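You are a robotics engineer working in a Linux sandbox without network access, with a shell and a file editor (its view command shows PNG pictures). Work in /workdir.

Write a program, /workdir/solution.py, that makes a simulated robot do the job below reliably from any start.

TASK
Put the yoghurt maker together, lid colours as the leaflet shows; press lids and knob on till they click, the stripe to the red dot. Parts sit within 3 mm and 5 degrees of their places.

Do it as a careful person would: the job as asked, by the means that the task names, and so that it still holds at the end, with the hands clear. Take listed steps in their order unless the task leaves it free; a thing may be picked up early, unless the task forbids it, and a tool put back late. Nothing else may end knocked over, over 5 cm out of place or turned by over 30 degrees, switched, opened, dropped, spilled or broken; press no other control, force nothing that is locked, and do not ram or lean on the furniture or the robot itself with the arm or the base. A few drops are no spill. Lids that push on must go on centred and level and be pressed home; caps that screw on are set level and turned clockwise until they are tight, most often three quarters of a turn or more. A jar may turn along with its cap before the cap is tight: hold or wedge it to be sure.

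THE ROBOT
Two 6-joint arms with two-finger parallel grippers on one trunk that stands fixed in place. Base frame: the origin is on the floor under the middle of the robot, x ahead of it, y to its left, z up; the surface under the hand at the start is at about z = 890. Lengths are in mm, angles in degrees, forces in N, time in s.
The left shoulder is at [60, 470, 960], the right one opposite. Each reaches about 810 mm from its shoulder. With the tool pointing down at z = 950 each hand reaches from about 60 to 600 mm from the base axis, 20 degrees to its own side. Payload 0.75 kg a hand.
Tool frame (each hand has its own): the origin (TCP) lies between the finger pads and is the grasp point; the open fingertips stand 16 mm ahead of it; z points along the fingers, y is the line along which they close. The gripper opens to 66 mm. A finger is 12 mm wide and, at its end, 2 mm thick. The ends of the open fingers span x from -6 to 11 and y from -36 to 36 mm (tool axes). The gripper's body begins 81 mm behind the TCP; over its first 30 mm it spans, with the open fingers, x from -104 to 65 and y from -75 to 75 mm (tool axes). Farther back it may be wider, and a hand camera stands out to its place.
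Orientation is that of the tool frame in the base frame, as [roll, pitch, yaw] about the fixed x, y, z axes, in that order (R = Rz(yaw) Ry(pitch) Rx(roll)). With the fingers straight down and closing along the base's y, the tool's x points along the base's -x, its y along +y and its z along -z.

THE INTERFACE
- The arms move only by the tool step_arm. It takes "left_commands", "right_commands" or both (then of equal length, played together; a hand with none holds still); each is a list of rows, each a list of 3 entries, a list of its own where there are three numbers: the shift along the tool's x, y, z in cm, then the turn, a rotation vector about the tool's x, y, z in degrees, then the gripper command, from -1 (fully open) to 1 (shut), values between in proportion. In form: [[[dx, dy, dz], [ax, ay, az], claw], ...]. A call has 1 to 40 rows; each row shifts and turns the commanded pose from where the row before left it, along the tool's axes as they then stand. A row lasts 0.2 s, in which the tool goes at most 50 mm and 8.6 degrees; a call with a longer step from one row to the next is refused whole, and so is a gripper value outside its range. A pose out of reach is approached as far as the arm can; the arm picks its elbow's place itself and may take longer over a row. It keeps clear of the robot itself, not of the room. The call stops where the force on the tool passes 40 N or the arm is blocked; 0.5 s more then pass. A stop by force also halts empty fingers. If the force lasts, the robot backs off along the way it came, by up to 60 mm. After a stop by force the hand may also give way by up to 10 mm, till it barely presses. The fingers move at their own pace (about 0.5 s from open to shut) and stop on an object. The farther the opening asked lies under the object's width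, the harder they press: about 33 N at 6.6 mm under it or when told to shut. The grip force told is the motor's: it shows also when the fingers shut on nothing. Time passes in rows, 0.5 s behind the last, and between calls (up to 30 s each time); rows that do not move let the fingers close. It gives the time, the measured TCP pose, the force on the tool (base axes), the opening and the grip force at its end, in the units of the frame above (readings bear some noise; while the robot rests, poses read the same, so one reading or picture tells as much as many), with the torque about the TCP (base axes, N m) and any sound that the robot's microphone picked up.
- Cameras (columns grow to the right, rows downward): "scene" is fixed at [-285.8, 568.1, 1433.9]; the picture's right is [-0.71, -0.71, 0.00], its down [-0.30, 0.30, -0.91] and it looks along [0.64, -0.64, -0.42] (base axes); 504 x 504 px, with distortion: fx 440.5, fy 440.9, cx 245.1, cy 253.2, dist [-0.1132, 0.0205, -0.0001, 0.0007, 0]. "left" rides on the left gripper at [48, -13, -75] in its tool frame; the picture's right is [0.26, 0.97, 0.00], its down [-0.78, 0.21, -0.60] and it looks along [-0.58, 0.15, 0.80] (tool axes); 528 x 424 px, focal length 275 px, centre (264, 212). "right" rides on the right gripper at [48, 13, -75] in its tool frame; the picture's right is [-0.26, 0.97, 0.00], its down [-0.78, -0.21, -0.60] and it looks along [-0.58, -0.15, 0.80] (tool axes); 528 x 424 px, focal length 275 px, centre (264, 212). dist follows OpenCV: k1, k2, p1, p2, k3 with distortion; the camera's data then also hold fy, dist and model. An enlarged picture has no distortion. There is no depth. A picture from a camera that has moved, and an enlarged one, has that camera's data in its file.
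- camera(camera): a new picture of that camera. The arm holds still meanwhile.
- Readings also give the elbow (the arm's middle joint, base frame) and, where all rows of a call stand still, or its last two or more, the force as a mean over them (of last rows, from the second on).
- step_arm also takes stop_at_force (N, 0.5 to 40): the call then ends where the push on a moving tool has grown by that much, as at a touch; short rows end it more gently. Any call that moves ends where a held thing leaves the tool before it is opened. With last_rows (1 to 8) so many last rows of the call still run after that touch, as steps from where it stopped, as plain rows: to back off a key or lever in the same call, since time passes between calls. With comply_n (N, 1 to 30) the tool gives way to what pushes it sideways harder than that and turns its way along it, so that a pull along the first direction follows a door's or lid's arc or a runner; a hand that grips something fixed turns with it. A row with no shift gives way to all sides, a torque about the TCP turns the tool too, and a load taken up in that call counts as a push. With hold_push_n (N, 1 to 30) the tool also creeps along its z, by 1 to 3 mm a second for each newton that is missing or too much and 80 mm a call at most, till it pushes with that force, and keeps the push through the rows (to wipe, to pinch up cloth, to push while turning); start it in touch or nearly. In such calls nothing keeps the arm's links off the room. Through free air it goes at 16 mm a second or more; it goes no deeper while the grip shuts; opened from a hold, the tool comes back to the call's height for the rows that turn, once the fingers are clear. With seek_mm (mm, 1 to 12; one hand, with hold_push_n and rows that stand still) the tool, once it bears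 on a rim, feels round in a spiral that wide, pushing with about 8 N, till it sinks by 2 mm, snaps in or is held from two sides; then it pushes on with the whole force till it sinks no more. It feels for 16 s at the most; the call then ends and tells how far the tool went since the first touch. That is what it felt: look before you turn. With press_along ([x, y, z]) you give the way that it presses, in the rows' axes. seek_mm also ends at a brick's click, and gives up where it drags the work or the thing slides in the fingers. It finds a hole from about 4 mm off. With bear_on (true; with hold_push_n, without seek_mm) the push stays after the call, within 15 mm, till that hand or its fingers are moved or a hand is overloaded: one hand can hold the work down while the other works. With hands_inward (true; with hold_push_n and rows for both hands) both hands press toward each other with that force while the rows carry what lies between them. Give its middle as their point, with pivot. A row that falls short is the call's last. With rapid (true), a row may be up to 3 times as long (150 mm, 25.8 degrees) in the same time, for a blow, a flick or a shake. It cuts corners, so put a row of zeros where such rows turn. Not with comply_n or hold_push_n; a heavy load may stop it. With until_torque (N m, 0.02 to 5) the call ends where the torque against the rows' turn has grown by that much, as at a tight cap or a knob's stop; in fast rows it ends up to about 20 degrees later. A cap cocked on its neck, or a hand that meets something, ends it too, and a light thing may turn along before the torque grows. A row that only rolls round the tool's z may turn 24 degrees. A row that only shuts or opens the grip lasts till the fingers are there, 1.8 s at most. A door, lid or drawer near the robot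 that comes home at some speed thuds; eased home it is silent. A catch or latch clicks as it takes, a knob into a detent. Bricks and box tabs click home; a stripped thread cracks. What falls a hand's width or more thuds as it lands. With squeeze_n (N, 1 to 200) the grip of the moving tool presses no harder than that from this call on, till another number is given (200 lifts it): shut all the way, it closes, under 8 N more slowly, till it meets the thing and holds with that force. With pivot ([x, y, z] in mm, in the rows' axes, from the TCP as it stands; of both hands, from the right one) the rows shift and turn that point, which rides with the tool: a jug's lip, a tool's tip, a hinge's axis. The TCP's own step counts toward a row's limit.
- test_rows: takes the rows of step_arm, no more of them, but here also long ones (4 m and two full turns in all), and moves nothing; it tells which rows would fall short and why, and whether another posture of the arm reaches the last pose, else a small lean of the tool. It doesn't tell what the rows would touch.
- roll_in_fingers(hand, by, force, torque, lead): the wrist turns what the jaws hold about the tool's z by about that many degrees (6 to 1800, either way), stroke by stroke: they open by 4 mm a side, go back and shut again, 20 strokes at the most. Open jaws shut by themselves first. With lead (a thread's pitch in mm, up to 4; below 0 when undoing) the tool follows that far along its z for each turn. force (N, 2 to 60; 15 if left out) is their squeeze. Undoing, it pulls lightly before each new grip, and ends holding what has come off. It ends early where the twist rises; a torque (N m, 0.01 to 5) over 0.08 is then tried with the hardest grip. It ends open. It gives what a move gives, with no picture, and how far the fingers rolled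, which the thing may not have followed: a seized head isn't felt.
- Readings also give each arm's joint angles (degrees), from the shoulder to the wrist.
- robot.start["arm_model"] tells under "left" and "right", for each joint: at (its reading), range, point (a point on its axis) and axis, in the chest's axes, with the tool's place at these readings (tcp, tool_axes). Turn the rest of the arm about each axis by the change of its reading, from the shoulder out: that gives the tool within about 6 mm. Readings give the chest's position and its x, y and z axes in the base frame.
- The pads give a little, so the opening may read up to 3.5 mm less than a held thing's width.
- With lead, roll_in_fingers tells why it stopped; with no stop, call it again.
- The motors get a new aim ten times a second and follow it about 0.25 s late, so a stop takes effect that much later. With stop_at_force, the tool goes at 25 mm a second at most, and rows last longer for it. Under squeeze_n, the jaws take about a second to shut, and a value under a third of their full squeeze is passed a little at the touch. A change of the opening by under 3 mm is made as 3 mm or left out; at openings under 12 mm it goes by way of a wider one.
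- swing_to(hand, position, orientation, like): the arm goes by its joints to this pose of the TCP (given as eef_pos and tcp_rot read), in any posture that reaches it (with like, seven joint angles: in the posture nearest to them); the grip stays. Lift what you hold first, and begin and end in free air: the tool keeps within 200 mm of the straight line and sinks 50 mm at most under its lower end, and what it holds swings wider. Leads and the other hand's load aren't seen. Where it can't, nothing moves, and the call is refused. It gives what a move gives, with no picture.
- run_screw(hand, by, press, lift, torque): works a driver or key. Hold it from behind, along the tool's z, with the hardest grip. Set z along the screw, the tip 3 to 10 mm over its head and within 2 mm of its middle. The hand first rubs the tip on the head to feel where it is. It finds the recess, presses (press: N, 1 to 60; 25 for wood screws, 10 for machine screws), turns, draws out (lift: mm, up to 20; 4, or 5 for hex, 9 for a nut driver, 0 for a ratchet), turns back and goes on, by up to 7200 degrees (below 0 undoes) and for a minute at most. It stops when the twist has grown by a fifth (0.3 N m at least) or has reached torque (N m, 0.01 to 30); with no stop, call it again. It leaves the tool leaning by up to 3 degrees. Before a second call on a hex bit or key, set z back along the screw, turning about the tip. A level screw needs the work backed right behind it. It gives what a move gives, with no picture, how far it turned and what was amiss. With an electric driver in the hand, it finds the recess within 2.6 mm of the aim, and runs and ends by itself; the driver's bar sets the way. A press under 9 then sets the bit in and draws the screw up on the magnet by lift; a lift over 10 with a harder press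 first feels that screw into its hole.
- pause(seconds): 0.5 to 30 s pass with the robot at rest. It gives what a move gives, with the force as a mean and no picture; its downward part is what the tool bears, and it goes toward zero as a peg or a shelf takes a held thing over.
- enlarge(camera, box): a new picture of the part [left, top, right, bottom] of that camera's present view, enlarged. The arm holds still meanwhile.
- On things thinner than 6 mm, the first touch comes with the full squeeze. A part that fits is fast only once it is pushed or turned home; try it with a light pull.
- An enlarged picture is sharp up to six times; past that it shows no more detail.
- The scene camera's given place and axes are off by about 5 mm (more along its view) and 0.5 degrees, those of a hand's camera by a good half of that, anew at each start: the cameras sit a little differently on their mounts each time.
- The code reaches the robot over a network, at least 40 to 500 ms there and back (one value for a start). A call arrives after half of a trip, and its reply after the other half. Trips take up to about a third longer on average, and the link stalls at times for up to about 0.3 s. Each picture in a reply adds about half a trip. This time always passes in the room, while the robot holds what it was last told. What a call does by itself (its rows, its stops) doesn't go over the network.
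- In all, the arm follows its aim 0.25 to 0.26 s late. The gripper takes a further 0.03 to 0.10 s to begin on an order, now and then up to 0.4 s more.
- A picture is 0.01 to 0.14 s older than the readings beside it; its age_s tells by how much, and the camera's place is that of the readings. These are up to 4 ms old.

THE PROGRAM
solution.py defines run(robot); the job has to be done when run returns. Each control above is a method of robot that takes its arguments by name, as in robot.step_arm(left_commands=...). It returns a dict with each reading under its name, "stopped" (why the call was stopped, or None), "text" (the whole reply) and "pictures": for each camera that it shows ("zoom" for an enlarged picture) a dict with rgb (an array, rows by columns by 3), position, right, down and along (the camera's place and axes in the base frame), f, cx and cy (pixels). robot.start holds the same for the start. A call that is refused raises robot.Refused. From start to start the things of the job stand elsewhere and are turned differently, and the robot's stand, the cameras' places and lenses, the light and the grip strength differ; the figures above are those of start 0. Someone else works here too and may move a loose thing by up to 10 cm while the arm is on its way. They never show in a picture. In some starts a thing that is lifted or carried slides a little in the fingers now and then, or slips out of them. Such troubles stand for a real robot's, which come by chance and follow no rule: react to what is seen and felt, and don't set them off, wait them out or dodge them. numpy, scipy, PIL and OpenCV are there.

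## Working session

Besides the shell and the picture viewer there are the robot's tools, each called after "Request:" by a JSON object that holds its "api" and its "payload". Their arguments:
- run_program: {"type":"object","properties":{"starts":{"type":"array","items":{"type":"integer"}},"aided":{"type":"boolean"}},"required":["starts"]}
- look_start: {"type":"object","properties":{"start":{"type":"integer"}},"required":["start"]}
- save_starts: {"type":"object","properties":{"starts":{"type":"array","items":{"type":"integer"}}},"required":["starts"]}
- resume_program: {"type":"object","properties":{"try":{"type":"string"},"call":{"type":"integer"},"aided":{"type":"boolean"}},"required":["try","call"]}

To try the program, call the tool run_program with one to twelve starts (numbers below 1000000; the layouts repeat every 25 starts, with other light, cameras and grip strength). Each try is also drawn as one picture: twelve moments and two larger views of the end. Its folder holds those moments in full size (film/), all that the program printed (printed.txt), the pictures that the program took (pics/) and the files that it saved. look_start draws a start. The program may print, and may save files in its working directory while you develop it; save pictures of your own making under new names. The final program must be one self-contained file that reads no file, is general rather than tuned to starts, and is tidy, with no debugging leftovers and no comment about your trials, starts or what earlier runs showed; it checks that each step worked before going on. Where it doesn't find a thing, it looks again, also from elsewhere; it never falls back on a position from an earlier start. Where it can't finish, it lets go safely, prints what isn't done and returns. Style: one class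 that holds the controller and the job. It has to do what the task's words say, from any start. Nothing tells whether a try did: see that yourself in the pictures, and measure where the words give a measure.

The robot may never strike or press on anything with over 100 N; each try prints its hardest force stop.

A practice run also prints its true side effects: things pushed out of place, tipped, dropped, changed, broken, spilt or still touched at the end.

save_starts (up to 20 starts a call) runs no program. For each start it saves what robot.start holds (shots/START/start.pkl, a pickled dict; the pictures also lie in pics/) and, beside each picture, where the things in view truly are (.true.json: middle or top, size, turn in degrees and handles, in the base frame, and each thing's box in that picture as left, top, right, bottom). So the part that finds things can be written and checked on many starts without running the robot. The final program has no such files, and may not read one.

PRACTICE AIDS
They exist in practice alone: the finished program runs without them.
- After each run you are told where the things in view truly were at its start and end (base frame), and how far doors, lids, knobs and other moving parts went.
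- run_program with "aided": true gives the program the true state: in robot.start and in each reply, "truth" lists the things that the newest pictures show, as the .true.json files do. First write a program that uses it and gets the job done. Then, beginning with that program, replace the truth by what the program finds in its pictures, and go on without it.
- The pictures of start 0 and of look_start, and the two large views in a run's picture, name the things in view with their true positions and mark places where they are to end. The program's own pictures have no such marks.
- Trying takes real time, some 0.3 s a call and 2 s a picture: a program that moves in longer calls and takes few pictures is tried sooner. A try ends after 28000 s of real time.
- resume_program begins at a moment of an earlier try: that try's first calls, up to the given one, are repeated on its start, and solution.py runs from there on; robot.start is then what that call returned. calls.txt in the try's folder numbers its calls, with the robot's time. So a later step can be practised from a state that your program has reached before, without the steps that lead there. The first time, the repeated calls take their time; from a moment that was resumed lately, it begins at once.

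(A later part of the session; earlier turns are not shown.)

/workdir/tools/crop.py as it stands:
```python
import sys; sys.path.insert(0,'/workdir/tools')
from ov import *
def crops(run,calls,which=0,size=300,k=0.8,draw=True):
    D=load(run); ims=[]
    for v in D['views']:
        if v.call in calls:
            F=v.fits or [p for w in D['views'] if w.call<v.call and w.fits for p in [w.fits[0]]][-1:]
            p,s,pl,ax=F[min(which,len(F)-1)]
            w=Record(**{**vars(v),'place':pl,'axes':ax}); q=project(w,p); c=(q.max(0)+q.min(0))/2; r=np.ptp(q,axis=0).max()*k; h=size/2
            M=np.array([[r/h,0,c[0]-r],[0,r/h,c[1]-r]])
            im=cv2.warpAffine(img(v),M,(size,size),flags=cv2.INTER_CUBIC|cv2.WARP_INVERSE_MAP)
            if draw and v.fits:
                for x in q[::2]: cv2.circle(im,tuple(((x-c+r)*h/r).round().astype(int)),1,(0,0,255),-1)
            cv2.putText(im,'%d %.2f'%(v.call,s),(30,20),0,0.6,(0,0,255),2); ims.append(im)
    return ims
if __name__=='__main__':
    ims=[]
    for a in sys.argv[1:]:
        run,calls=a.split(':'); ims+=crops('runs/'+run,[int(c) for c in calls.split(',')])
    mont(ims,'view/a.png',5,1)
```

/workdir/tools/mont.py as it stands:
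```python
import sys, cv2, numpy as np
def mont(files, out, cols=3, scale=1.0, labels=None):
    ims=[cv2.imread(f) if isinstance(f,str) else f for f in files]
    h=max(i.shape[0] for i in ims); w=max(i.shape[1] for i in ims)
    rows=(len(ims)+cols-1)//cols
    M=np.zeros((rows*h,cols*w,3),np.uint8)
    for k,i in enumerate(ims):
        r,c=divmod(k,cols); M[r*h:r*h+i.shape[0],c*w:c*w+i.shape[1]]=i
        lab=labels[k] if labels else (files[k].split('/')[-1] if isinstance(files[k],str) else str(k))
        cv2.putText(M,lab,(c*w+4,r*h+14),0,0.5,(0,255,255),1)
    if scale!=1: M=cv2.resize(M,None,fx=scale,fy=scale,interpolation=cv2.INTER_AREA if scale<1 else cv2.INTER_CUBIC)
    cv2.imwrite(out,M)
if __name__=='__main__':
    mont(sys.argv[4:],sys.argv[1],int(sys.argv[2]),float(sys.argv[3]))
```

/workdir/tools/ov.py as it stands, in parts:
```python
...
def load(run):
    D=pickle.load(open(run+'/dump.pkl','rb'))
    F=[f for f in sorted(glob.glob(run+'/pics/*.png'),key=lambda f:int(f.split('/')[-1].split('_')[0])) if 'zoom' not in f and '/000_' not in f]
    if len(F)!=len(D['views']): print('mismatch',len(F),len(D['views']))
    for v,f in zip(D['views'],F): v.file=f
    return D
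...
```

```bash
cd /workdir && awk '/== jar 0/,/== jar 2/' runs/020_start1/log.txt | cut -c1-260 | head -120
```

```text
[55 97] == jar 0
[67 114] survey right {'blue': [(473, -384, 0.89)], 'orange': [(392, -214, 0.86)], 'green': [(393, -385, 0.85)], 'black': [(393, -300, 0.83)], 'jar': [(558, -402, 0.55), (633, -384, 0.54), (553, -214, 0.54), (473, -214, 0.52), (633, -213, 0.49), (634, -298, 0.
[70 124]  measure yoghurt jar True [ 472.69 -213.21  962.02] d [-0.31  0.79  0.02] (0.68/1.00 [-0.3  0.8  0. ]) TRUE ghurt jar [465.0, -215.0] yaw -90.0 tilt 0 z [894.0, 962.0]
[72 125]  measure yoghurt jar True [ 473.16 -213.31  962.01] d [ 0.47 -0.09 -0.  ] (0.70/1.00 [-0.5 -0.1 -0. ]) TRUE ghurt jar [465.0, -215.0] yaw -90.0 tilt 0 z [894.0, 962.0]
[75 129]  hover [ 473.16 -213.31  945.01] calls 2 miss [-0.61 -0.18] h 31.7 tilt 34 
[76 132]  lower calls 1 above 0.7 miss [0.05 0.59] F [-1.2, -2.5, 3.7]
[77 134]  grip 49.0 moved [-0.12  0.72 -0.41]
[81 141]  load [10.72  0.88 -1.17] d [-0.48  0.88  1.2 ] at [ 425.18  -81.06 1083.67] (0.77/0.90 [ 0.9 -0.2 -1.3]) (0.77/0.90 [ 0.9 -0.2 -1.3]) (0.77/0.90 [ 0.9 -0.2 -1.3]) TRUE ghurt jar [417.0, -82.0] yaw -75.0 tilt 0 z [1017.0, 1085.0]
[81 141]  base (array([463.6 , -40.28, 936.  ]), 4.2, array([0., 0.])) (0.67/0.44 [0.4 0.3 0. ]) ('TRUE', array([455.93, -40.91]), 4.0)
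[86 149]  hover [463.6  -40.28 933.  ] calls 5 miss [-0.17  0.32] h 11.8 tilt 34 
[87 149]  load [10.89  0.87 -1.38] d [ 0.18 -0.01 -0.22] at [ 462.86  -40.48 1013.05] (0.79/0.89 [0.  0.  0.3]) (0.79/0.89 [0.  0.  0.3]) (0.79/0.89 [0.  0.  0.3]) TRUE ghurt jar [455.0, -41.0] yaw -75.0 tilt 1 z [946.0, 1016.0]
[89 153]  lower calls 2 above 9.3 miss [1.3 1.8] F [-0.3, 0.8, 10.5]
[93 162]  hover [ 473.16 -213.31  900.  ] calls 2 miss [ 1.04 -1.22] h 15.5 tilt 34 
[94 165]  lower calls 1 above 2.8 miss [ 1.87 -0.46] F [-3.2, -2.0, 2.1]
[94 165]  release foot [ 475.03 -213.77  896.82]
[96 168] !! SETBACK RuntimeError: the jar did not go into its well
[101 174]  measure yoghurt jar True [ 473.48 -214.19  962.02] d [-1.73 -0.56  0.02] (0.70/1.00 [-0.7  0.4  0. ]) TRUE ghurt jar [466.0, -216.0] yaw -86.0 tilt 0 z [894.0, 962.0]
[103 176]  measure yoghurt jar True [ 473.72 -214.07  962.02] d [0.23 0.12 0.  ] (0.70/1.00 [-0.8  0.1  0. ]) TRUE ghurt jar [466.0, -216.0] yaw -86.0 tilt 0 z [894.0, 962.0]
[104 177]  hover [ 473.72 -214.07  945.02] calls 0 miss [-0.5   0.67] h 32.2 tilt 34 
[106 182]  lower calls 2 above 3.3 miss [-0.24  1.35] F [-1.3, -1.1, 4.1]
[107 183]  grip 48.8 moved [-0.01  0.71 -0.11]
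[111 190]  load [8.97 0.92 0.85] d [-0.38  0.92  0.91] at [ 425.39  -82.03 1085.48] (0.72/0.91 [ 0.9 -0.3 -1. ]) (0.72/0.91 [ 0.9 -0.3 -1. ]) (0.72/0.91 [ 0.9 -0.3 -1. ]) TRUE ghurt jar [417.0, -83.0] yaw -71.0 tilt 0 z [1018.0, 1087.0]
[111 190]  base (array([463.28, -40.77, 936.  ]), 4.2, array([0., 0.])) (0.68/0.47 [ 0.1 -0.2  0. ]) ('TRUE', array([455.93, -40.91]), 4.0)
[118 200]  hover [463.28 -40.77 933.  ] calls 7 miss [-0.25  0.3 ] h 10.4 tilt 34 
[119 200]  load [9.05 0.9  0.8 ] d [ 0.08 -0.02 -0.05] at [ 462.57  -41.05 1011.56] (0.77/0.90 [-0.   0.   0.1]) (0.77/0.90 [-0.   0.   0.1]) (0.77/0.90 [-0.   0.   0.1]) TRUE ghurt jar [455.0, -42.0] yaw -70.0 tilt 1 z [944.0, 1014.0]
[121 204]  lower calls 2 above 2.7 miss [0.21 1.15] F [-6.8, -6.9, 2.2]
[121 204]  release foot [463.5  -39.62 924.67]
[125 209]  base (array([463.27, -40.61, 936.  ]), 4.2, array([0., 0.])) (0.68/0.74 [0.1 0.  0. ]) ('TRUE', array([455.93, -40.91]), 4.0)
[125 209]  measure yoghurt jar True [463.52 -39.53 994.02] d [-0.43 -0.1   1.35] (0.76/1.00 [-0.4 -0.1  1.4]) TRUE ghurt jar [456.0, -41.0] yaw -70.0 tilt 0 z [926.0, 994.0]
[125 209]  spot [0.33 1.06] -4.232028253869699
[125 209] == jar 1
[128 215]  measure yoghurt jar True [ 558.26 -400.63  962.03] d [0.26 1.37 0.03] (0.71/1.00 [0.3 0.4 0. ]) TRUE ghurt jar [550.0, -403.0] yaw -80.0 tilt 0 z [894.0, 962.0]
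[130 217]  measure yoghurt jar True [ 558.21 -400.89  962.04] d [-0.05 -0.25  0.01] (0.72/1.00 [-0.  -0.3  0. ]) TRUE ghurt jar [550.0, -403.0] yaw -80.0 tilt 0 z [894.0, 962.0]
[134 222]  hover [ 558.21 -400.89  945.04] calls 4 miss [ 0.76 -0.21] h 33.6 tilt 34 
[135 226]  lower calls 1 above -0.7 miss [ 0.99 -0.54] F [-8.5, -0.8, -0.6]
[136 227]  grip 48.8 moved [ 0.09  0.11 -0.43]
[138 231]   #NEWPLACE yoghurt jar [543.0, -390.0, 928.0] -70.0 0
[138 231]   TEXT step_arm ['stopped in row 8 (right hand): the held thing left the tool; the commanded pose is now the measured one']
[138 231] !! SETBACK RuntimeError: the right arm stopped: stopped in row 8 (right hand): the held thing left the tool; the commanded pose is now the measured one
[152 250] survey right {'blue': [(473, -384, 0.9)], 'green': [(392, -384, 0.86)], 'black': [(392, -299, 0.82)], 'orange': [(391, -213, 0.8)], 'jar': [(551, -387, 0.58), (553, -298, 0.55), (633, -297, 0.52), (634, -382, 0.46), (552, -213, 0.41), (627, -219, 0.3
[155 258]  measure yoghurt jar True [ 551.35 -387.34  962.03] d [ 0.35 -0.34  0.03] (0.70/1.00 [0.4 0.7 0. ]) TRUE ghurt jar [543.0, -390.0] yaw -70.0 tilt 0 z [894.0, 962.0]
[157 260]  measure yoghurt jar True [ 551.67 -387.5   962.05] d [ 0.32 -0.16  0.02] (0.72/1.00 [ 0.3 -0.2  0. ]) TRUE ghurt jar [543.0, -390.0] yaw -70.0 tilt 0 z [894.0, 962.0]
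[158 261]  hover [ 551.67 -387.5   945.05] calls 0 miss [-0.09 -0.07] h 31.8 tilt 34 
[160 266]  lower calls 2 above -0.0 miss [ 0.43 -0.11] F [-9.4, -0.5, 0.8]
[161 267]  grip 47.8 moved [ 0.51 -0.33  0.42]
[165 276]  load [10.53  0.91 -1.29] d [-0.78  0.91  0.86] at [ 483.77  -38.74 1080.76] (0.77/0.86 [ 0.7 -0.6 -1.1]) (0.77/0.86 [ 0.7 -0.6 -1.1]) (0.77/0.86 [ 0.7 -0.6 -1.1]) TRUE ghurt jar [476.0, -40.0] yaw -34.0 tilt 1 z [1014.0, 1083.0]
[165 276]  base (array([462.89, -41.  , 936.  ]), 4.2, array([ 0., -0.])) (0.70/0.43 [-0.3 -0.4  0. ]) ('TRUE', array([455.93, -40.91]), 4.0)
[169 282]  hover [522.44  -0.54 933.  ] calls 4 miss [-0.15  0.18] h 9.0 tilt 34 
[170 282]  load [10.67  0.89 -1.34] d [ 0.14 -0.02 -0.05] at [ 522.21   -0.23 1010.03] (0.78/0.86 [0.  0.1 0.1]) (0.78/0.86 [0.  0.1 0.1]) (0.78/0.86 [0.  0.1 0.1]) TRUE ghurt jar [515.0, -1.0] yaw -34.0 tilt 1 z [944.0, 1013.0]
[172 287]  lower calls 2 above 9.5 miss [2.39 2.  ] F [-19.7, -20.0, 1.9]
[176 298]  hover [ 551.67 -387.5   900.  ] calls 2 miss [-0.78  0.57] h 15.3 tilt 34 
[177 300]  lower calls 1 above 2.5 miss [ 0.37 -0.48] F [-5.5, -0.9, 0.8]
[177 300]  release foot [ 552.04 -387.98  896.54]
[179 304] !! SETBACK RuntimeError: the jar did not go into its well
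[184 309]  measure yoghurt jar True [ 551.18 -386.34  962.03] d [-1.15  2.58  0.03] (0.71/1.00 [-0.1 -0.4  0. ]) TRUE ghurt jar [543.0, -389.0] yaw -70.0 tilt 0 z [894.0, 962.0]
[186 311]  measure yoghurt jar True [ 551.37 -386.61  962.05] d [ 0.18 -0.27  0.02] (0.71/1.00 [ 0.2 -0.3  0. ]) TRUE ghurt jar [543.0, -389.0] yaw -70.0 tilt 0 z [894.0, 962.0]
[188 314]  hover [ 551.37 -386.61  945.05] calls 1 miss [ 0.3  -0.65] h 32.2 tilt 34 
[190 318]  lower calls 2 above 2.7 miss [ 1.73 -0.59] F [-10.2, -1.1, -0.1]
[191 320]  grip 47.5 moved [0.31 0.09 0.12]
[195 328]  load [8.85 0.75 0.26] d [-0.44  0.75  0.86] at [ 485.2   -41.6  1079.66] (0.71/0.89 [ 0.7 -0.3 -1. ]) (0.71/0.89 [ 0.7 -0.3 -1. ]) (0.71/0.89 [ 0.7 -0.3 -1. ]) TRUE ghurt jar [477.0, -43.0] yaw -33.0 tilt 0 z [1013.0, 1082.0]
[195 328]  base (array([463.26, -40.85, 936.  ]), 4.2, array([ 0., -0.])) (0.67/0.45 [ 0.1 -0.2  0. ]) ('TRUE', array([455.93, -40.91]), 4.0)
[203 340]  hover [522.79  -0.36 933.  ] calls 8 miss [-0.21  0.91] h 13.6 tilt 35 
[204 340]  load [9.03 0.75 0.09] d [ 0.17 -0.   -0.17] at [ 522.43    0.71 1014.66] (0.73/0.88 [0.  0.  0.2]) (0.73/0.88 [0.  0.  0.2]) (0.73/0.88 [0.  0.  0.2]) TRUE ghurt jar [515.0, 0.0] yaw -32.0 tilt 1 z [949.0, 1017.0]
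[206 344]  lower calls 2 above 9.1 miss [1.2  0.37] F [-16.1, -14.6, 3.8]
[211 357]  hover [ 551.37 -386.61  900.  ] calls 3 miss [ 0.55 -0.11] h 14.2 tilt 35 
[212 359]  lower calls 1 above 2.1 miss [0.77 0.41] F [-1.5, 1.3, 3.6]
[212 359]  release foot [ 552.14 -386.2   896.08]
[214 363] !! SETBACK RuntimeError: the jar did not go into its well
[219 368]  measure yoghurt jar True [ 551.77 -385.25  962.02] d [-0.38  1.42  0.02] (0.72/1.00 [0.6 0.4 0. ]) TRUE ghurt jar [544.0, -387.0] yaw -66.0 tilt 0 z [894.0, 962.0]
[221 370]  measure yoghurt jar True [ 551.85 -385.1   962.07] d [0.09 0.16 0.05] (0.70/1.00 [0.1 0.2 0. ]) TRUE ghurt jar [544.0, -387.0] yaw -66.0 tilt 0 z [894.0, 962.0]
[222 371]  hover [ 551.85 -385.1   945.07] calls 0 miss [0.36 0.84] h 33.1 tilt 34 
[223 374]  lower calls 1 above 0.3 miss [0.74 0.48] F [-7.3, -0.5, -0.3]
[224 376]  grip 48.0 moved [ 0.1  0.1 -0.1]
[228 384]  load [ 9.98  0.88 -1.39] d [-1.23  0.88  1.08] at [ 484.46  -39.5  1078.31] (0.78/0.89 [ 0.5 -0.8 -1.6]) (0.78/0.89 [ 0.5 -0.8 -1.6]) (0.78/0.89 [ 0.5 -0.8 -1.6]) TRUE ghurt jar [477.0, -41.0] yaw -30.0 tilt 1 z [1012.0, 1081.0]
[228 384]  base (array([463.31, -41.02, 936.  ]), 4.2, array([ 0., -0.])) (0.68/0.46 [ 0.1 -0.4  0. ]) ('TRUE', array([455.93, -40.91]), 4.0)
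[230 388]  hover [522.86  -0.55 933.  ] calls 2 miss [-0.14 -0.57] h 7.8 tilt 34 
[231 388]  load [10.08  0.85 -1.39] d [ 0.1  -0.03 -0.  ] at [ 522.73   -0.74 1008.75] (0.77/0.88 [0.  0.1 0.1]) (0.77/0.88 [0.  0.1 0.1]) (0.77/0.88 [0.  0.1 0.1]) TRUE ghurt jar [516.0, -2.0] yaw -30.0 tilt 1 z [943.0, 1011.0]
[233 392]  lower calls 2 above 1.9 miss [ 0.72 -0.49] F [-11.6, -10.0, 0.3]
[233 392]  release foot [523.58  -1.04 923.89]
[237 397]  base (array([463.07, -41.09, 936.  ]), 4.2, array([-0.,  0.])) (0.64/0.62 [-0.1 -0.5  0. ]) ('TRUE', array([455.93, -40.91]), 4.0)
[237 397]  measure yoghurt jar True [523.64  -0.64 993.66] d [-0.37 -0.6   1.78] (0.78/1.00 [-0.4  0.4  1.8]) TRUE ghurt jar [516.0, -2.0] yaw -30.0 tilt 0 z [926.0, 994.0]
[237 397]  spot [63.35 35.94] -4.232028253869699
[237 397] == jar 2
```

```bash
cd /workdir && awk '/== the knob/,0' runs/020_start1/log.txt | cut -c1-200 | head -110
```

```text
[671 1113] == the knob
[674 1118]  measure knob True [ 473.32 -297.78  919.78] d [-0.68  0.22  1.78] (0.81/1.00 [-0.7 -0.8  1.8]) 
[678 1130]  measure knob True [ 474.12 -298.21  921.48] d [ 0.79 -0.43  1.7 ] (0.77/1.00 [ 3.8 -4.4  1.7]) 
[680 1132]  measure knob True [ 474.25 -297.47  921.08] d [ 0.13  0.74 -0.4 ] (0.76/1.00 [ 4.1 -3.3 -0.4]) 
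[685 1139]  hover [ 474.25 -297.47  911.08] calls 4 miss [0.1  0.08] h 24.0 tilt 0 
[686 1142]  lower calls 1 above 0.2 miss [0.58 0.5 ] F [-1.1, -0.9, 4.5]
[687 1143]  grip 10.8 moved [-0.01  0.33 -0.09]
[691 1151]  load [2.99 0.31 2.01] d [-0.14  0.31 -0.09] at [ 343.27  -74.51 1039.96] (0.84/0.71 [0.1 0.3 0.1]) (0.84/0.71 [0.1 0.3 0.1]) (0.84/0.71 [0.1 0.3 0.1]) 
[691 1151]  base (array([464.37, -38.9 , 938.36]), 4.3, array([-0., -0.])) (0.79/0.28 [1.2 1.7 2.4]) ('TRUE', array([455.93, -40.91]), 4.0)
[699 1163]  hover [322.76 -49.46 931.36] calls 8 miss [0.52 0.17] h 11.1 tilt 0 
[700 1163]  load [2.53 0.3  2.69] d [-0.46 -0.01  0.68] at [323.83 -49.12 965.7 ] (0.79/0.71 [ 0.5  0.  -0.7]) (0.79/0.71 [ 0.5  0.  -0.7]) (0.79/0.71 [ 0.5  0.  -0.7]) 
[701 1165]  lower calls 1 above 1.8 miss [ 1.47 -0.61] F [-2.6, -2.7, 6.9]
[702 1167]   press moved [ 0.23 -0.19  0.21] F [-6.5, -9.4, 18.3] False
[703 1168]   press moved [ 0.31 -0.3   0.2 ] F [-5.8, -8.7, 28.2] False
[704 1170]   press moved [ 0.08 -0.11 -0.01] F [-9.6, -16.3, 0.2] False
[708 1179]  hover [ 474.25 -297.47  900.  ] calls 2 miss [-0.02 -1.69] h 15.1 tilt 0 
[709 1182]  lower calls 1 above 3.2 miss [ 0.18 -1.71] F [1.7, 0.5, 6.6]
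[709 1182]  release foot [ 474.43 -299.17  897.22]
[711 1185] !! SETBACK RuntimeError: the knob did not click
[717 1198]  measure knob True [ 472.77 -299.32  920.95] d [-1.78 -0.05  2.95] (0.81/1.00 [ 0.2 -1.   3. ]) 
[721 1208]  measure knob True [ 473.07 -298.81  922.71] d [0.3  0.5  1.75] (0.73/1.00 [ 2.3 -3.5  1.8]) 
[723 1210]  measure knob True [ 473.17 -298.31  922.33] d [ 0.1   0.5  -0.38] (0.73/1.00 [ 2.1 -3.5 -0.4]) 
[728 1217]  hover [ 473.17 -298.31  912.33] calls 4 miss [-0.25  0.16] h 25.0 tilt 0 
[730 1221]  lower calls 2 above 0.5 miss [0.29 0.38] F [-6.5, -2.6, 1.5]
[731 1223]  grip 10.8 moved [ 0.3  0.1 -0.1]
[735 1230]  load [1.6  0.28 3.22] d [-1.18  0.28  0.86] at [ 343.95  -75.34 1040.82] (0.81/0.71 [ 1.2  0.4 -0.9]) (0.81/0.71 [ 1.2  0.4 -0.8]) (0.81/0.71 [ 1.2  0.4 -0.8]) 
[735 1230]  base (array([464.39, -38.92, 938.44]), 4.3, array([-0., -0.])) (0.78/0.28 [1.2 1.7 2.4]) ('TRUE', array([455.93, -40.91]), 4.0)
[743 1242]  hover [322.78 -49.46 931.44] calls 8 miss [1.12 0.41] h 10.5 tilt 0 
[744 1242]  load [1.12 0.21 4.22] d [-0.48 -0.07  1.  ] at [324.35 -48.85 964.81] (0.80/0.71 [ 0.5 -0.  -1. ]) (0.80/0.71 [ 0.5 -0.  -1. ]) (0.80/0.71 [ 0.5 -0.  -1. ]) 
[745 1244]  lower calls 1 above 1.6 miss [ 2.6  -0.76] F [-4.4, -8.1, 2.2]
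[746 1246]   press moved [ 0.08 -0.21  0.09] F [-8.3, -13.8, 14.8] False
[747 1248]   press moved [ 0.18 -0.34  0.18] F [-10.0, -16.0, 21.1] False
[748 1249]   press moved [ 0.03 -0.05 -0.14] F [-2.7, -6.5, 5.2] False
[752 1259]  hover [ 473.17 -298.31  900.  ] calls 2 miss [-0.37 -0.64] h 17.1 tilt 0 
[753 1261]  lower calls 1 above 2.8 miss [-1.28 -0.77] F [-4.8, -2.8, 4.3]
[753 1261]  release foot [ 471.89 -299.08  896.75]
[755 1264] !! SETBACK RuntimeError: the knob did not click
[761 1277]  measure knob True [ 470.66 -299.04  921.12] d [-1.58  0.09  3.12] (0.82/1.00 [ 0.4 -0.9  3.1]) 
[765 1288]  measure knob True [ 471.15 -298.95  922.72] d [0.49 0.09 1.6 ] (0.75/1.00 [ 1.5 -2.9  1.6]) 
[767 1290]  measure knob True [ 471.26 -298.47  922.49] d [ 0.11  0.48 -0.23] (0.74/1.00 [ 2.1 -3.5 -0.2]) 
[770 1294]  hover [ 471.26 -298.47  912.49] calls 2 miss [ 0.14 -0.42] h 25.6 tilt 0 
[771 1296]  lower calls 1 above 0.5 miss [ 0.51 -0.01] F [-3.0, -1.6, 2.9]
[772 1298]  grip 11.0 moved [ 0.  -0.1 -0.2]
[776 1306]  load [2.72 0.43 5.94] d [-0.36  0.43  3.61] at [ 342.94  -74.87 1037.24] (0.81/0.72 [ 0.4  0.4 -3.6]) (0.81/0.72 [ 0.4  0.4 -3.6]) (0.81/0.72 [ 0.3  0.4 -3.6]) 
[776 1306]  base (array([464.55, -38.92, 938.29]), 4.3, array([-0., -0.])) (0.78/0.28 [1.3 1.7 2.3]) ('TRUE', array([455.93, -40.91]), 4.0)
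[784 1318]  hover [322.95 -49.48 931.29] calls 8 miss [ 0.67 -1.24] h 13.1 tilt 0 
[785 1318]  load [2.14 0.33 7.15] d [-0.58 -0.1   1.21] at [324.32 -50.79 967.05] (0.80/0.72 [ 0.6 -0.  -1.2]) (0.80/0.72 [ 0.6 -0.  -1.2]) (0.80/0.72 [ 0.6 -0.  -1.2]) 
[791 1326]  hover [322.95 -49.48 931.29] calls 6 miss [-0.08 -0.37] h 13.9 tilt 0 
[792 1326]  load [1.95 0.3  7.43] d [-0.18 -0.03  0.28] at [322.84 -49.49 968.77] (0.80/0.72 [ 0.2 -0.  -0.3]) (0.80/0.72 [ 0.2 -0.  -0.3]) (0.80/0.72 [ 0.2 -0.  -0.3]) 
[793 1328]  lower calls 1 above 1.8 miss [ 0.83 -1.12] F [3.7, 6.8, 11.1]
[794 1330]   press moved [ 0.17 -0.17  0.16] F [-5.2, -7.3, 20.3] False
[795 1332]   press moved [ 0.58 -0.5  -0.15] F [6.2, 10.0, 34.8] False
[796 1333]   press moved [ 0.46 -0.28 -0.45] F [4.1, 5.4, 10.9] False
[800 1343]  hover [ 471.26 -298.47  900.  ] calls 2 miss [ 0.81 -0.54] h 15.7 tilt 0 
[801 1345]  lower calls 1 above 3.7 miss [ 0.54 -0.77] F [-1.0, 0.2, 4.0]
[801 1345]  release foot [ 471.8  -299.24  897.71]
[803 1348] !! SETBACK RuntimeError: the knob did not click
[809 1361]  measure knob True [ 470.12 -298.91  920.97] d [-1.87  0.39  2.97] (0.81/1.00 [ 0.1 -1.6  3. ]) 
[813 1371]  measure knob True [ 470.67 -298.73  922.96] d [0.55 0.18 1.99] (0.76/1.00 [ 1.6 -2.8  2. ]) 
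[815 1373]  measure knob True [ 470.98 -298.52  922.18] d [ 0.31  0.21 -0.78] (0.74/1.00 [ 2.3 -3.8 -0.8]) 
[817 1376]  hover [ 470.98 -298.52  912.18] calls 1 miss [-0.47  0.14] h 23.7 tilt 0 
[818 1379]  lower calls 1 above -0.8 miss [-0.18  0.32] F [-12.7, -6.1, -1.0]
[819 1380]  grip 10.8 moved [-0.13  0.31  0.1 ]
[823 1388]  load [1.87 0.28 2.24] d [-0.15  0.28  0.95] at [ 342.88  -72.84 1040.68] (0.84/0.72 [ 0.1  0.3 -1. ]) (0.84/0.72 [ 0.1  0.3 -1. ]) (0.84/0.72 [ 0.1  0.3 -1. ]) 
[823 1388]  base (array([464.2 , -38.96, 938.23]), 4.3, array([-0., -0.])) (0.80/0.28 [1.  1.7 2.2]) ('TRUE', array([455.93, -40.91]), 4.0)
[826 1393]  hover [322.59 -49.5  931.23] calls 3 miss [-0.13 -0.09] h 9.7 tilt 0 
[827 1393]  load [1.56 0.27 2.84] d [-0.31 -0.01  0.6 ] at [322.79 -49.92 964.33] (0.79/0.71 [ 0.3  0.  -0.6]) (0.79/0.71 [ 0.3  0.  -0.6]) (0.79/0.71 [ 0.3  0.  -0.6]) 
[828 1395]  lower calls 1 above 1.5 miss [ 0.26 -0.48] F [-3.8, -5.6, 3.4]
[829 1397]   TEXT step_arm ['heard: snap']
[829 1397]   press moved [-0.1   1.4  -7.41] F [-4.9, -5.9, 10.5] True
[830 1398]   press moved [-0.31  1.38 -7.52] F [-7.6, -12.7, -7.8] True
[830 1398]  release foot [322.47 -48.69 922.22]
[834 1403]  base (array([463.65, -38.2 , 938.57]), 4.4, array([-0., -0.])) (0.64/0.46 [0.4 2.4 2.6]) ('TRUE', array([455.93, -41.91]), 4.0)
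[834 1403]  measure knob True [322.32 -49.08 946.77] d [-0.18 -0.76  0.55] (0.83/1.00 [ 0.8 -0.8  0.6]) 
[834 1403]  spot [-141.75   -0.07] 0.39158245119233737
[836 1413] == the cover
[838 1416]  measure cover True [ 548.38  275.18 1003.55] d [ 0.38 -0.82  0.55] (0.71/1.00 [0.4 0.2 0.6]) TRUE ker cover [551.0, 273.0] yaw -89.0 tilt 0 z [894.0, 1003.0]
[840 1418]  measure cover True [ 548.92  274.86 1002.21] d [ 0.54 -0.32 -1.34] (0.69/1.00 [ 0.5  0.7 -1.3]) TRUE ker cover [551.0, 273.0] yaw -89.0 tilt 0 z [894.0, 1003.0]
[842 1420]  hover [548.92 274.86 991.21] calls 1 miss [ 0.06 -0.18] h 25.5 tilt 42 
[843 1423]  lower calls 1 above 0.6 miss [0.29 0.19] F [-6.6, 2.7, 0.6]
[844 1425]  grip 32.5 moved [ 0.09 -0.2  -0.6 ]
[848 1432]  load [9.27 0.21 4.92] d [-0.45  0.21  1.38] at [ 422.66    2.54 1121.22] (0.65/0.78 [ 0.1 -0.6 -1.3]) (0.65/0.78 [ 0.1 -0.6 -1.3]) (0.65/0.78 [ 0.1 -0.6 -1.2]) TRUE ker cover [422.0, 0.0] 
[848 1432]  base (array([456.46, -37.62, 936.  ]), 3.7, array([-0.,  0.])) (0.52/0.51 [1.  0.5 0. ]) ('TRUE', array([455.93, -41.91]), 4.0)
[856 1445]  hover [456.46 -37.62 934.  ] calls 8 miss [-0.39  0.52] h 11.7 tilt 42 
[857 1445]  load [9.09 0.33 5.15] d [-0.18  0.12  0.22] at [ 453.86  -37.07 1054.31] (0.63/0.79 [-0.1 -0.1 -0.3]) (0.63/0.79 [-0.1 -0.1 -0.3]) (0.63/0.79 [-0.1 -0.1 -0.3]) TRUE ker cover [455.0, -40.0
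[859 1448]  lower calls 2 above 1.1 miss [-0.39 -1.37] F [-10.5, 13.0, -1.5]
[859 1448]  release foot [456.06 -38.99 926.12]
[863 1454]  base (array([456.35, -38.11, 936.  ]), 3.8, array([-0.,  0.])) (0.49/0.65 [0.9 0.  0. ]) ('TRUE', array([455.93, -41.91]), 4.0)
[863 1454]  measure cover True [ 456.29  -39.68 1037.99] d [0.42 0.61 2.88] (0.53/1.00 [ 0.4 -0.4  2.9]) TRUE ker cover [456.0, -43.0] yaw -120.0 tilt 0 z [926.0, 1035.0]
[863 1454]  spot [-0.16 -1.57] -3.710803317976235
[864 1460] end cpu 25.468095263 ('black', 'green', 'blue', 'purple', 'red', 'orange', 'yellow')
```

```bash
cd /workdir && awk '/== the red lid/,0' runs/020_start2/log.txt | cut -c1-200 | head -24; python3 tools/crop.py 020_start0:93,111,145,161,68 >/dev/null; cp view/a.png view/b.png
```

```text
[375 700] == the red lid
[379 710]  measure lid True [375.41 383.   908.38] d [0.41 3.   1.38] (0.86/1.00 [-0.6 -0.   1.4]) TRUE d jar lid [372.0, 384.0] yaw -56.0 tilt 0 z [894.0, 907.0]
[381 712]  measure lid True [375.52 383.06 908.93] d [0.11 0.06 0.55] (0.86/1.00 [0.1 0.1 0.6]) TRUE d jar lid [372.0, 384.0] yaw -56.0 tilt 0 z [894.0, 907.0]
[382 714]  hover [375.52 383.06 903.43] calls 1 miss [0.75 0.25] h 21.2 tilt 34 
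[384 718]  lower calls 2 above 4.6 miss [4.86 1.26] F [-11.0, 2.5, 5.3]
[384 718] !! SETBACK RuntimeError: the fingers met something on their way down
[388 725]  measure lid True [376.12 382.89 908.54] d [ 0.6  -0.17 -0.39] (0.86/1.00 [-0.4  0.8 -0.4]) TRUE d jar lid [372.0, 384.0] yaw -56.0 tilt 0 z [894.0, 907.0]
[390 728]  measure lid True [376.05 383.07 909.  ] d [-0.07  0.18  0.47] (0.86/1.00 [-0.1  0.2  0.5]) TRUE d jar lid [372.0, 384.0] yaw -56.0 tilt 0 z [894.0, 907.0]
[391 729]  hover [376.05 383.07 903.5 ] calls 1 miss [0.55 0.14] h 21.1 tilt 34 
[393 734]  lower calls 2 above 5.2 miss [ 3.63 -1.22] F [-9.7, 2.0, 10.9]
[393 734] !! SETBACK RuntimeError: the fingers met something on their way down
[397 740]  measure lid True [377.53 382.52 908.6 ] d [ 1.49 -0.55 -0.41] (0.85/1.00 [-0.5  0.5 -0.4]) TRUE d jar lid [374.0, 384.0] yaw -57.0 tilt 0 z [894.0, 907.0]
[399 743]  measure lid True [377.39 382.93 908.84] d [-0.14  0.41  0.24] (0.86/1.00 [-0.1  0.4  0.2]) TRUE d jar lid [374.0, 384.0] yaw -57.0 tilt 0 z [894.0, 907.0]
[401 746]  hover [377.39 382.93 903.34] calls 2 miss [-0.28  0.01] h 20.1 tilt 34 
[403 750]  lower calls 2 above 5.5 miss [ 3.59 -0.55] F [-12.8, 2.4, 6.5]
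[403 750] !! SETBACK RuntimeError: the fingers met something on their way down
[407 757]  measure lid True [379.18 382.53 908.66] d [ 1.79 -0.4  -0.18] (0.85/1.00 [-0.2  0.6 -0.2]) TRUE d jar lid [376.0, 384.0] yaw -57.0 tilt 0 z [894.0, 907.0]
[409 760]  measure lid True [379.38 382.73 909.03] d [0.2  0.19 0.37] (0.86/1.00 [0.2 0.2 0.4]) TRUE d jar lid [376.0, 384.0] yaw -57.0 tilt 0 z [894.0, 907.0]
[409 760]  hover [379.38 382.73 903.53] calls 0 miss [ 0.49 -0.27] h 20.0 tilt 34 
[411 764]  lower calls 2 above 4.9 miss [ 2.68 -0.27] F [-10.6, 4.3, 9.2]
[411 764] !! SETBACK RuntimeError: the fingers met something on their way down
[415 771]  measure lid True [379.9  382.53 908.63] d [ 0.52 -0.19 -0.4 ] (0.86/1.00 [-0.5  0.8 -0.4]) TRUE d jar lid [376.0, 383.0] yaw -57.0 tilt 0 z [894.0, 907.0]
[417 773]  measure lid True [379.94 382.72 908.97] d [0.04 0.19 0.34] (0.86/1.00 [0.  0.2 0.3]) TRUE d jar lid [376.0, 383.0] yaw -57.0 tilt 0 z [894.0, 907.0]
[417 773]  hover [379.94 382.72 903.47] calls 0 miss [0.25 0.17] h 18.3 tilt 34 
```

View /workdir/view/b.png

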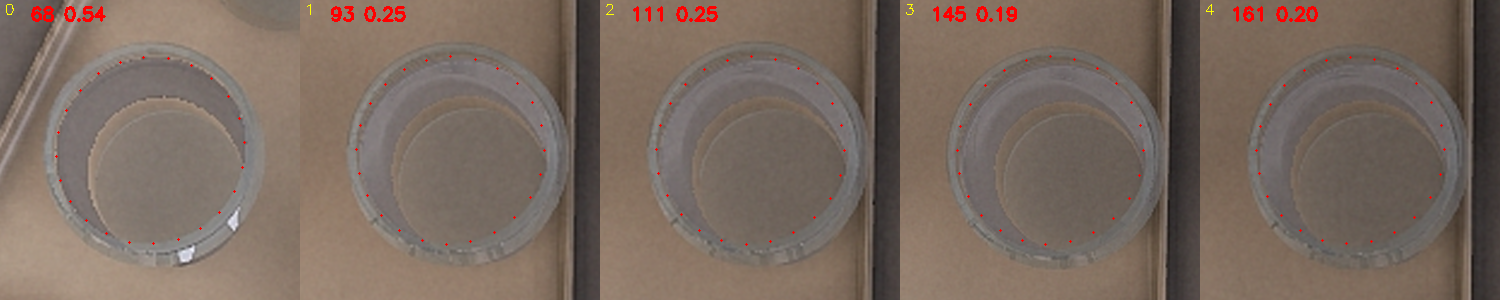

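```bash
cd /workdir && cat tools/mv.py; cat > tools/mv2.py <<'EOF'
import sys; sys.path.insert(0,'/workdir/tools')
from ov import *
np.set_printoptions(linewidth=250,suppress=True,precision=2)
D=load(sys.argv[1]); a,b=int(sys.argv[2]),int(sys.argv[3])
for m in D['moves']:
    if a<=m['call']<=b: print(m['call'],'want',m['goal']-m['q0'],'err',m['q']-m['goal'],'lead',m['aim']-m['q'],'tip',m['p']-m['pg'],'ex',m['ex'][:,0],m['ex'][:,2])
EOF
python3 tools/mv2.py runs/020_start1 692 701;  python3 tools/mv2.py runs/020_start1 736 745; python3 tools/mv2.py runs/020_start1 166 172
```

```text
import sys,pickle,numpy as np
np.set_printoptions(linewidth=250,suppress=True,precision=2)
M=[m for r in sys.argv[1:] for m in pickle.load(open(r+'/dump.pkl','rb'))['moves']]
for m in M:
    w=m['goal']-m['q0']
    if not m['free'] and np.abs(np.delete(w,1)).max()<1e-6 and w[1]>0:
        print(m['call'],m['side'][0],'w%.1f'%w[1],'dq',m['q']-m['goal'],'aim-q0',m['aim']-m['goal'],'dp',m['p']-m['pg'],'held' if m['held'] else '')
692 want [ 3.35  0.76 -0.86  0.63 -1.65  3.46] err [ 0.04  0.38 -0.13 -0.32  0.25 -0.34] lead [ 0.03  0.15 -0.12  0.65 -0.39  0.41] tip [ 0.64 -0.55 -2.66] ex [-0.09 -0.1 ] [ 0.3  -0.22]
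693 want [ -0.04  -0.84  14.4    0.32 -14.07   0.34] err [ 0.02  0.5  -0.47 -0.1   0.39  0.3 ] lead [-0.28 -1.8   0.8   0.63 -0.61 -0.13] tip [ 0.41  0.33 -1.87] ex [-0.09 -0.11] [ 0.38 -0.22]
694 want [ 0.02 -0.28  0.11  0.    0.    0.  ] err [ 0.3   0.25  0.17 -0.28 -0.2   0.26] lead [-0.24 -1.84  0.3   0.73  0.07 -0.39] tip [-1.31  0.85 -3.  ] ex [-0.1  -0.11] [ 0.38 -0.08]
695 want [-0.17 -0.36  0.02  0.    0.    0.  ] err [ 0.11  0.27  0.11 -0.06  0.04  0.04] lead [-0.38 -2.01  0.25  0.52 -0.17 -0.18] tip [-0.92 -0.17 -2.91] ex [-0.1  -0.29] [ 0.38 -0.18]
696 want [-0.08  0.   -0.15  0.    0.    0.  ] err [-0.05  0.07 -0.43  0.03  0.15 -0.04] lead [-0.29 -0.87  0.25  0.42 -0.28 -0.1 ] tip [0.94 0.87 1.65] ex [-0.17 -0.29] [ 0.38 -0.25]
697 want [0.04 0.   0.29 0.   0.   0.  ] err [-0.04 -0.07 -0.11 -0.   -0.1   0.  ] lead [-0.08 -0.73  0.41  0.45 -0.03 -0.14] tip [0.73 0.56 1.24] ex [-0.14 -0.29] [ 0.63 -0.25]
698 want [0.04 0.   0.21 0.   0.   0.  ] err [-0.01  0.03 -0.23 -0.06  0.06  0.04] lead [-0.09 -0.84  0.59  0.52 -0.19 -0.17] tip [0.63 0.46 0.89] ex [-0.14 -0.27] [ 0.63 -0.18]
699 want [0.04 0.   0.17 0.   0.   0.  ] err [ 0.09 -0.04 -0.12 -0.28  0.02  0.05] lead [-0.18 -0.76  0.62  0.74 -0.15 -0.19] tip [0.47 0.2  0.97] ex [-0.14 -0.26] [ 0.63 -0.05]
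701 want [0.   1.54 0.   0.   0.   0.  ] err [ 0.05 -0.2  -0.01 -0.25  0.13  0.08] lead [-0.27  0.51  0.34  0.7  -0.26 -0.22] tip [ 0.22 -0.58  1.79] ex [-0.14 -0.31] [0.63 0.03]
736 want [ 3.49  0.95 -0.77  0.59 -1.73  3.6 ] err [ 0.23 -0.15  0.12 -0.74 -0.21  0.2 ] lead [-0.25  0.63 -0.71  0.78  0.    0.02] tip [ 0.74 -0.2   0.68] ex [ 0.03 -0.19] [-0.04 -0.18]
737 want [ -0.23  -0.28  13.88   0.74 -13.36  -0.14] err [ 0.04 -0.04 -0.27 -0.21  0.22  0.22] lead [-0.18 -1.39  0.64  0.7  -0.37 -0.42] tip [0.54 0.02 1.72] ex [ 0.03 -0.26] [-0.11 -0.18]
738 want [0.06 0.   0.06 0.   0.   0.  ] err [-0.05 -0.03  0.01 -0.28 -0.01  0.04] lead [-0.04 -0.39  0.44  0.54  0.05 -0.13] tip [ 1.21 -0.78  0.21] ex [ 0.   -0.26] [-0.11 -0.1 ]
739 want [ 0.18  0.   -0.    0.    0.    0.  ] err [ 0.08  0.01 -0.27 -0.38  0.1   0.19] lead [-0.14 -0.43  0.17  0.64 -0.06 -0.27] tip [1.01 0.27 1.37] ex [ 0.   -0.23] [-0.11 -0.11]
740 want [0.09 0.   0.18 0.   0.   0.  ] err [-0.09  0.03  0.19 -0.23  0.05 -0.06] lead [-0.02 -0.45  0.25  0.49 -0.01 -0.03] tip [ 0.88 -1.69 -1.3 ] ex [ 0.   -0.28] [-0.11 -0.11]
741 want [-0.31  0.   -0.24  1.11  0.    0.  ] err [ 0.21  0.09 -0.4  -0.29  0.17  0.1 ] lead [-0.38 -0.51 -0.26  0.91 -0.13 -0.19] tip [-0.11  1.26  1.36] ex [ 0.   -0.22] [-0.11 -0.22]
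742 want [-0.08  0.    0.24  0.    0.    0.  ] err [-0.01 -0.1  -0.09 -0.26  0.13  0.03] lead [-0.28 -0.32  0.42  0.62 -0.09 -0.12] tip [ 0.88 -0.66  1.33] ex [-0.12 -0.22] [ 0.13 -0.22]
743 want [ 0.13  0.41 -0.03  0.    0.    0.  ] err [ 0.01  0.42 -0.41 -0.21  0.2   0.07] lead [-0.06  0.14 -0.01  0.56 -0.16 -0.16] tip [ 1.07  0.45 -1.53] ex [-0.12 -0.22] [ 0.13 -0.17]
745 want [0.   1.43 0.   0.   0.   0.  ] err [ 0.04 -0.24  0.1  -0.41 -0.01  0.03] lead [-0.21  0.55  0.    0.76  0.05 -0.12] tip [ 0.82 -0.89  1.55] ex [-0.12 -0.23] [ 0.37 -0.17]
166 want [-0.06  6.77 -8.25  1.24 -5.62 -1.03] err [ 0.11  0.47 -0.24 -1.12 -0.15  0.47] lead [-0.23  0.   -0.45  1.2  -0.3  -0.34] tip [ 2.84 -0.45 -3.72] ex [ 0.06 -0.01] [-0.14 -0.25]
167 want [-0.11  5.43  0.24  1.12  0.15 -0.47] err [ 0.17  0.58 -0.52 -0.62  1.02  0.14] lead [-0.35 -0.25  0.82  1.3  -0.76 -0.3 ] tip [-1.26 -0.73 -5.23] ex [-0.01 -0.01] [-0.07 -0.25]
168 want [ 0.04 -0.59  0.5   0.   -1.02  0.  ] err [ 0.3   0.52 -0.4  -0.48  0.33  0.29] lead [-0.14 -2.79  1.01  1.29 -0.73 -0.32] tip [-1.16  1.64 -3.9 ] ex [-0.11 -0.01] [-0.07  0.06]
169 want [-0.54 -0.32  0.04  1.1   0.    0.  ] err [ 0.1   0.12  0.28 -0.2  -0.26  0.04] lead [-0.38 -2.71  0.57  1.25 -0.21 -0.06] tip [-0.22  0.34 -3.01] ex [-0.11 -0.19] [-0.07  0.3 ]
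171 want [0.   1.74 0.   0.   0.   0.  ] err [-0.04 -0.64 -0.17 -0.01 -0.38  0.01] lead [-0.14  0.8   0.2   0.87 -0.09 -0.04] tip [1.49 0.55 9.38] ex [-0.17 -0.19] [-0.07  0.13]
172 want [0.   0.81 0.   0.   0.   0.  ] err [-0.01 -0.67 -0.27 -0.02  0.14  0.18] lead [-0.17  0.83  0.31  0.88 -0.61 -0.21] tip [0.2  0.   9.47] ex [-0.17 -0.19] [-0.07  0.13]
```

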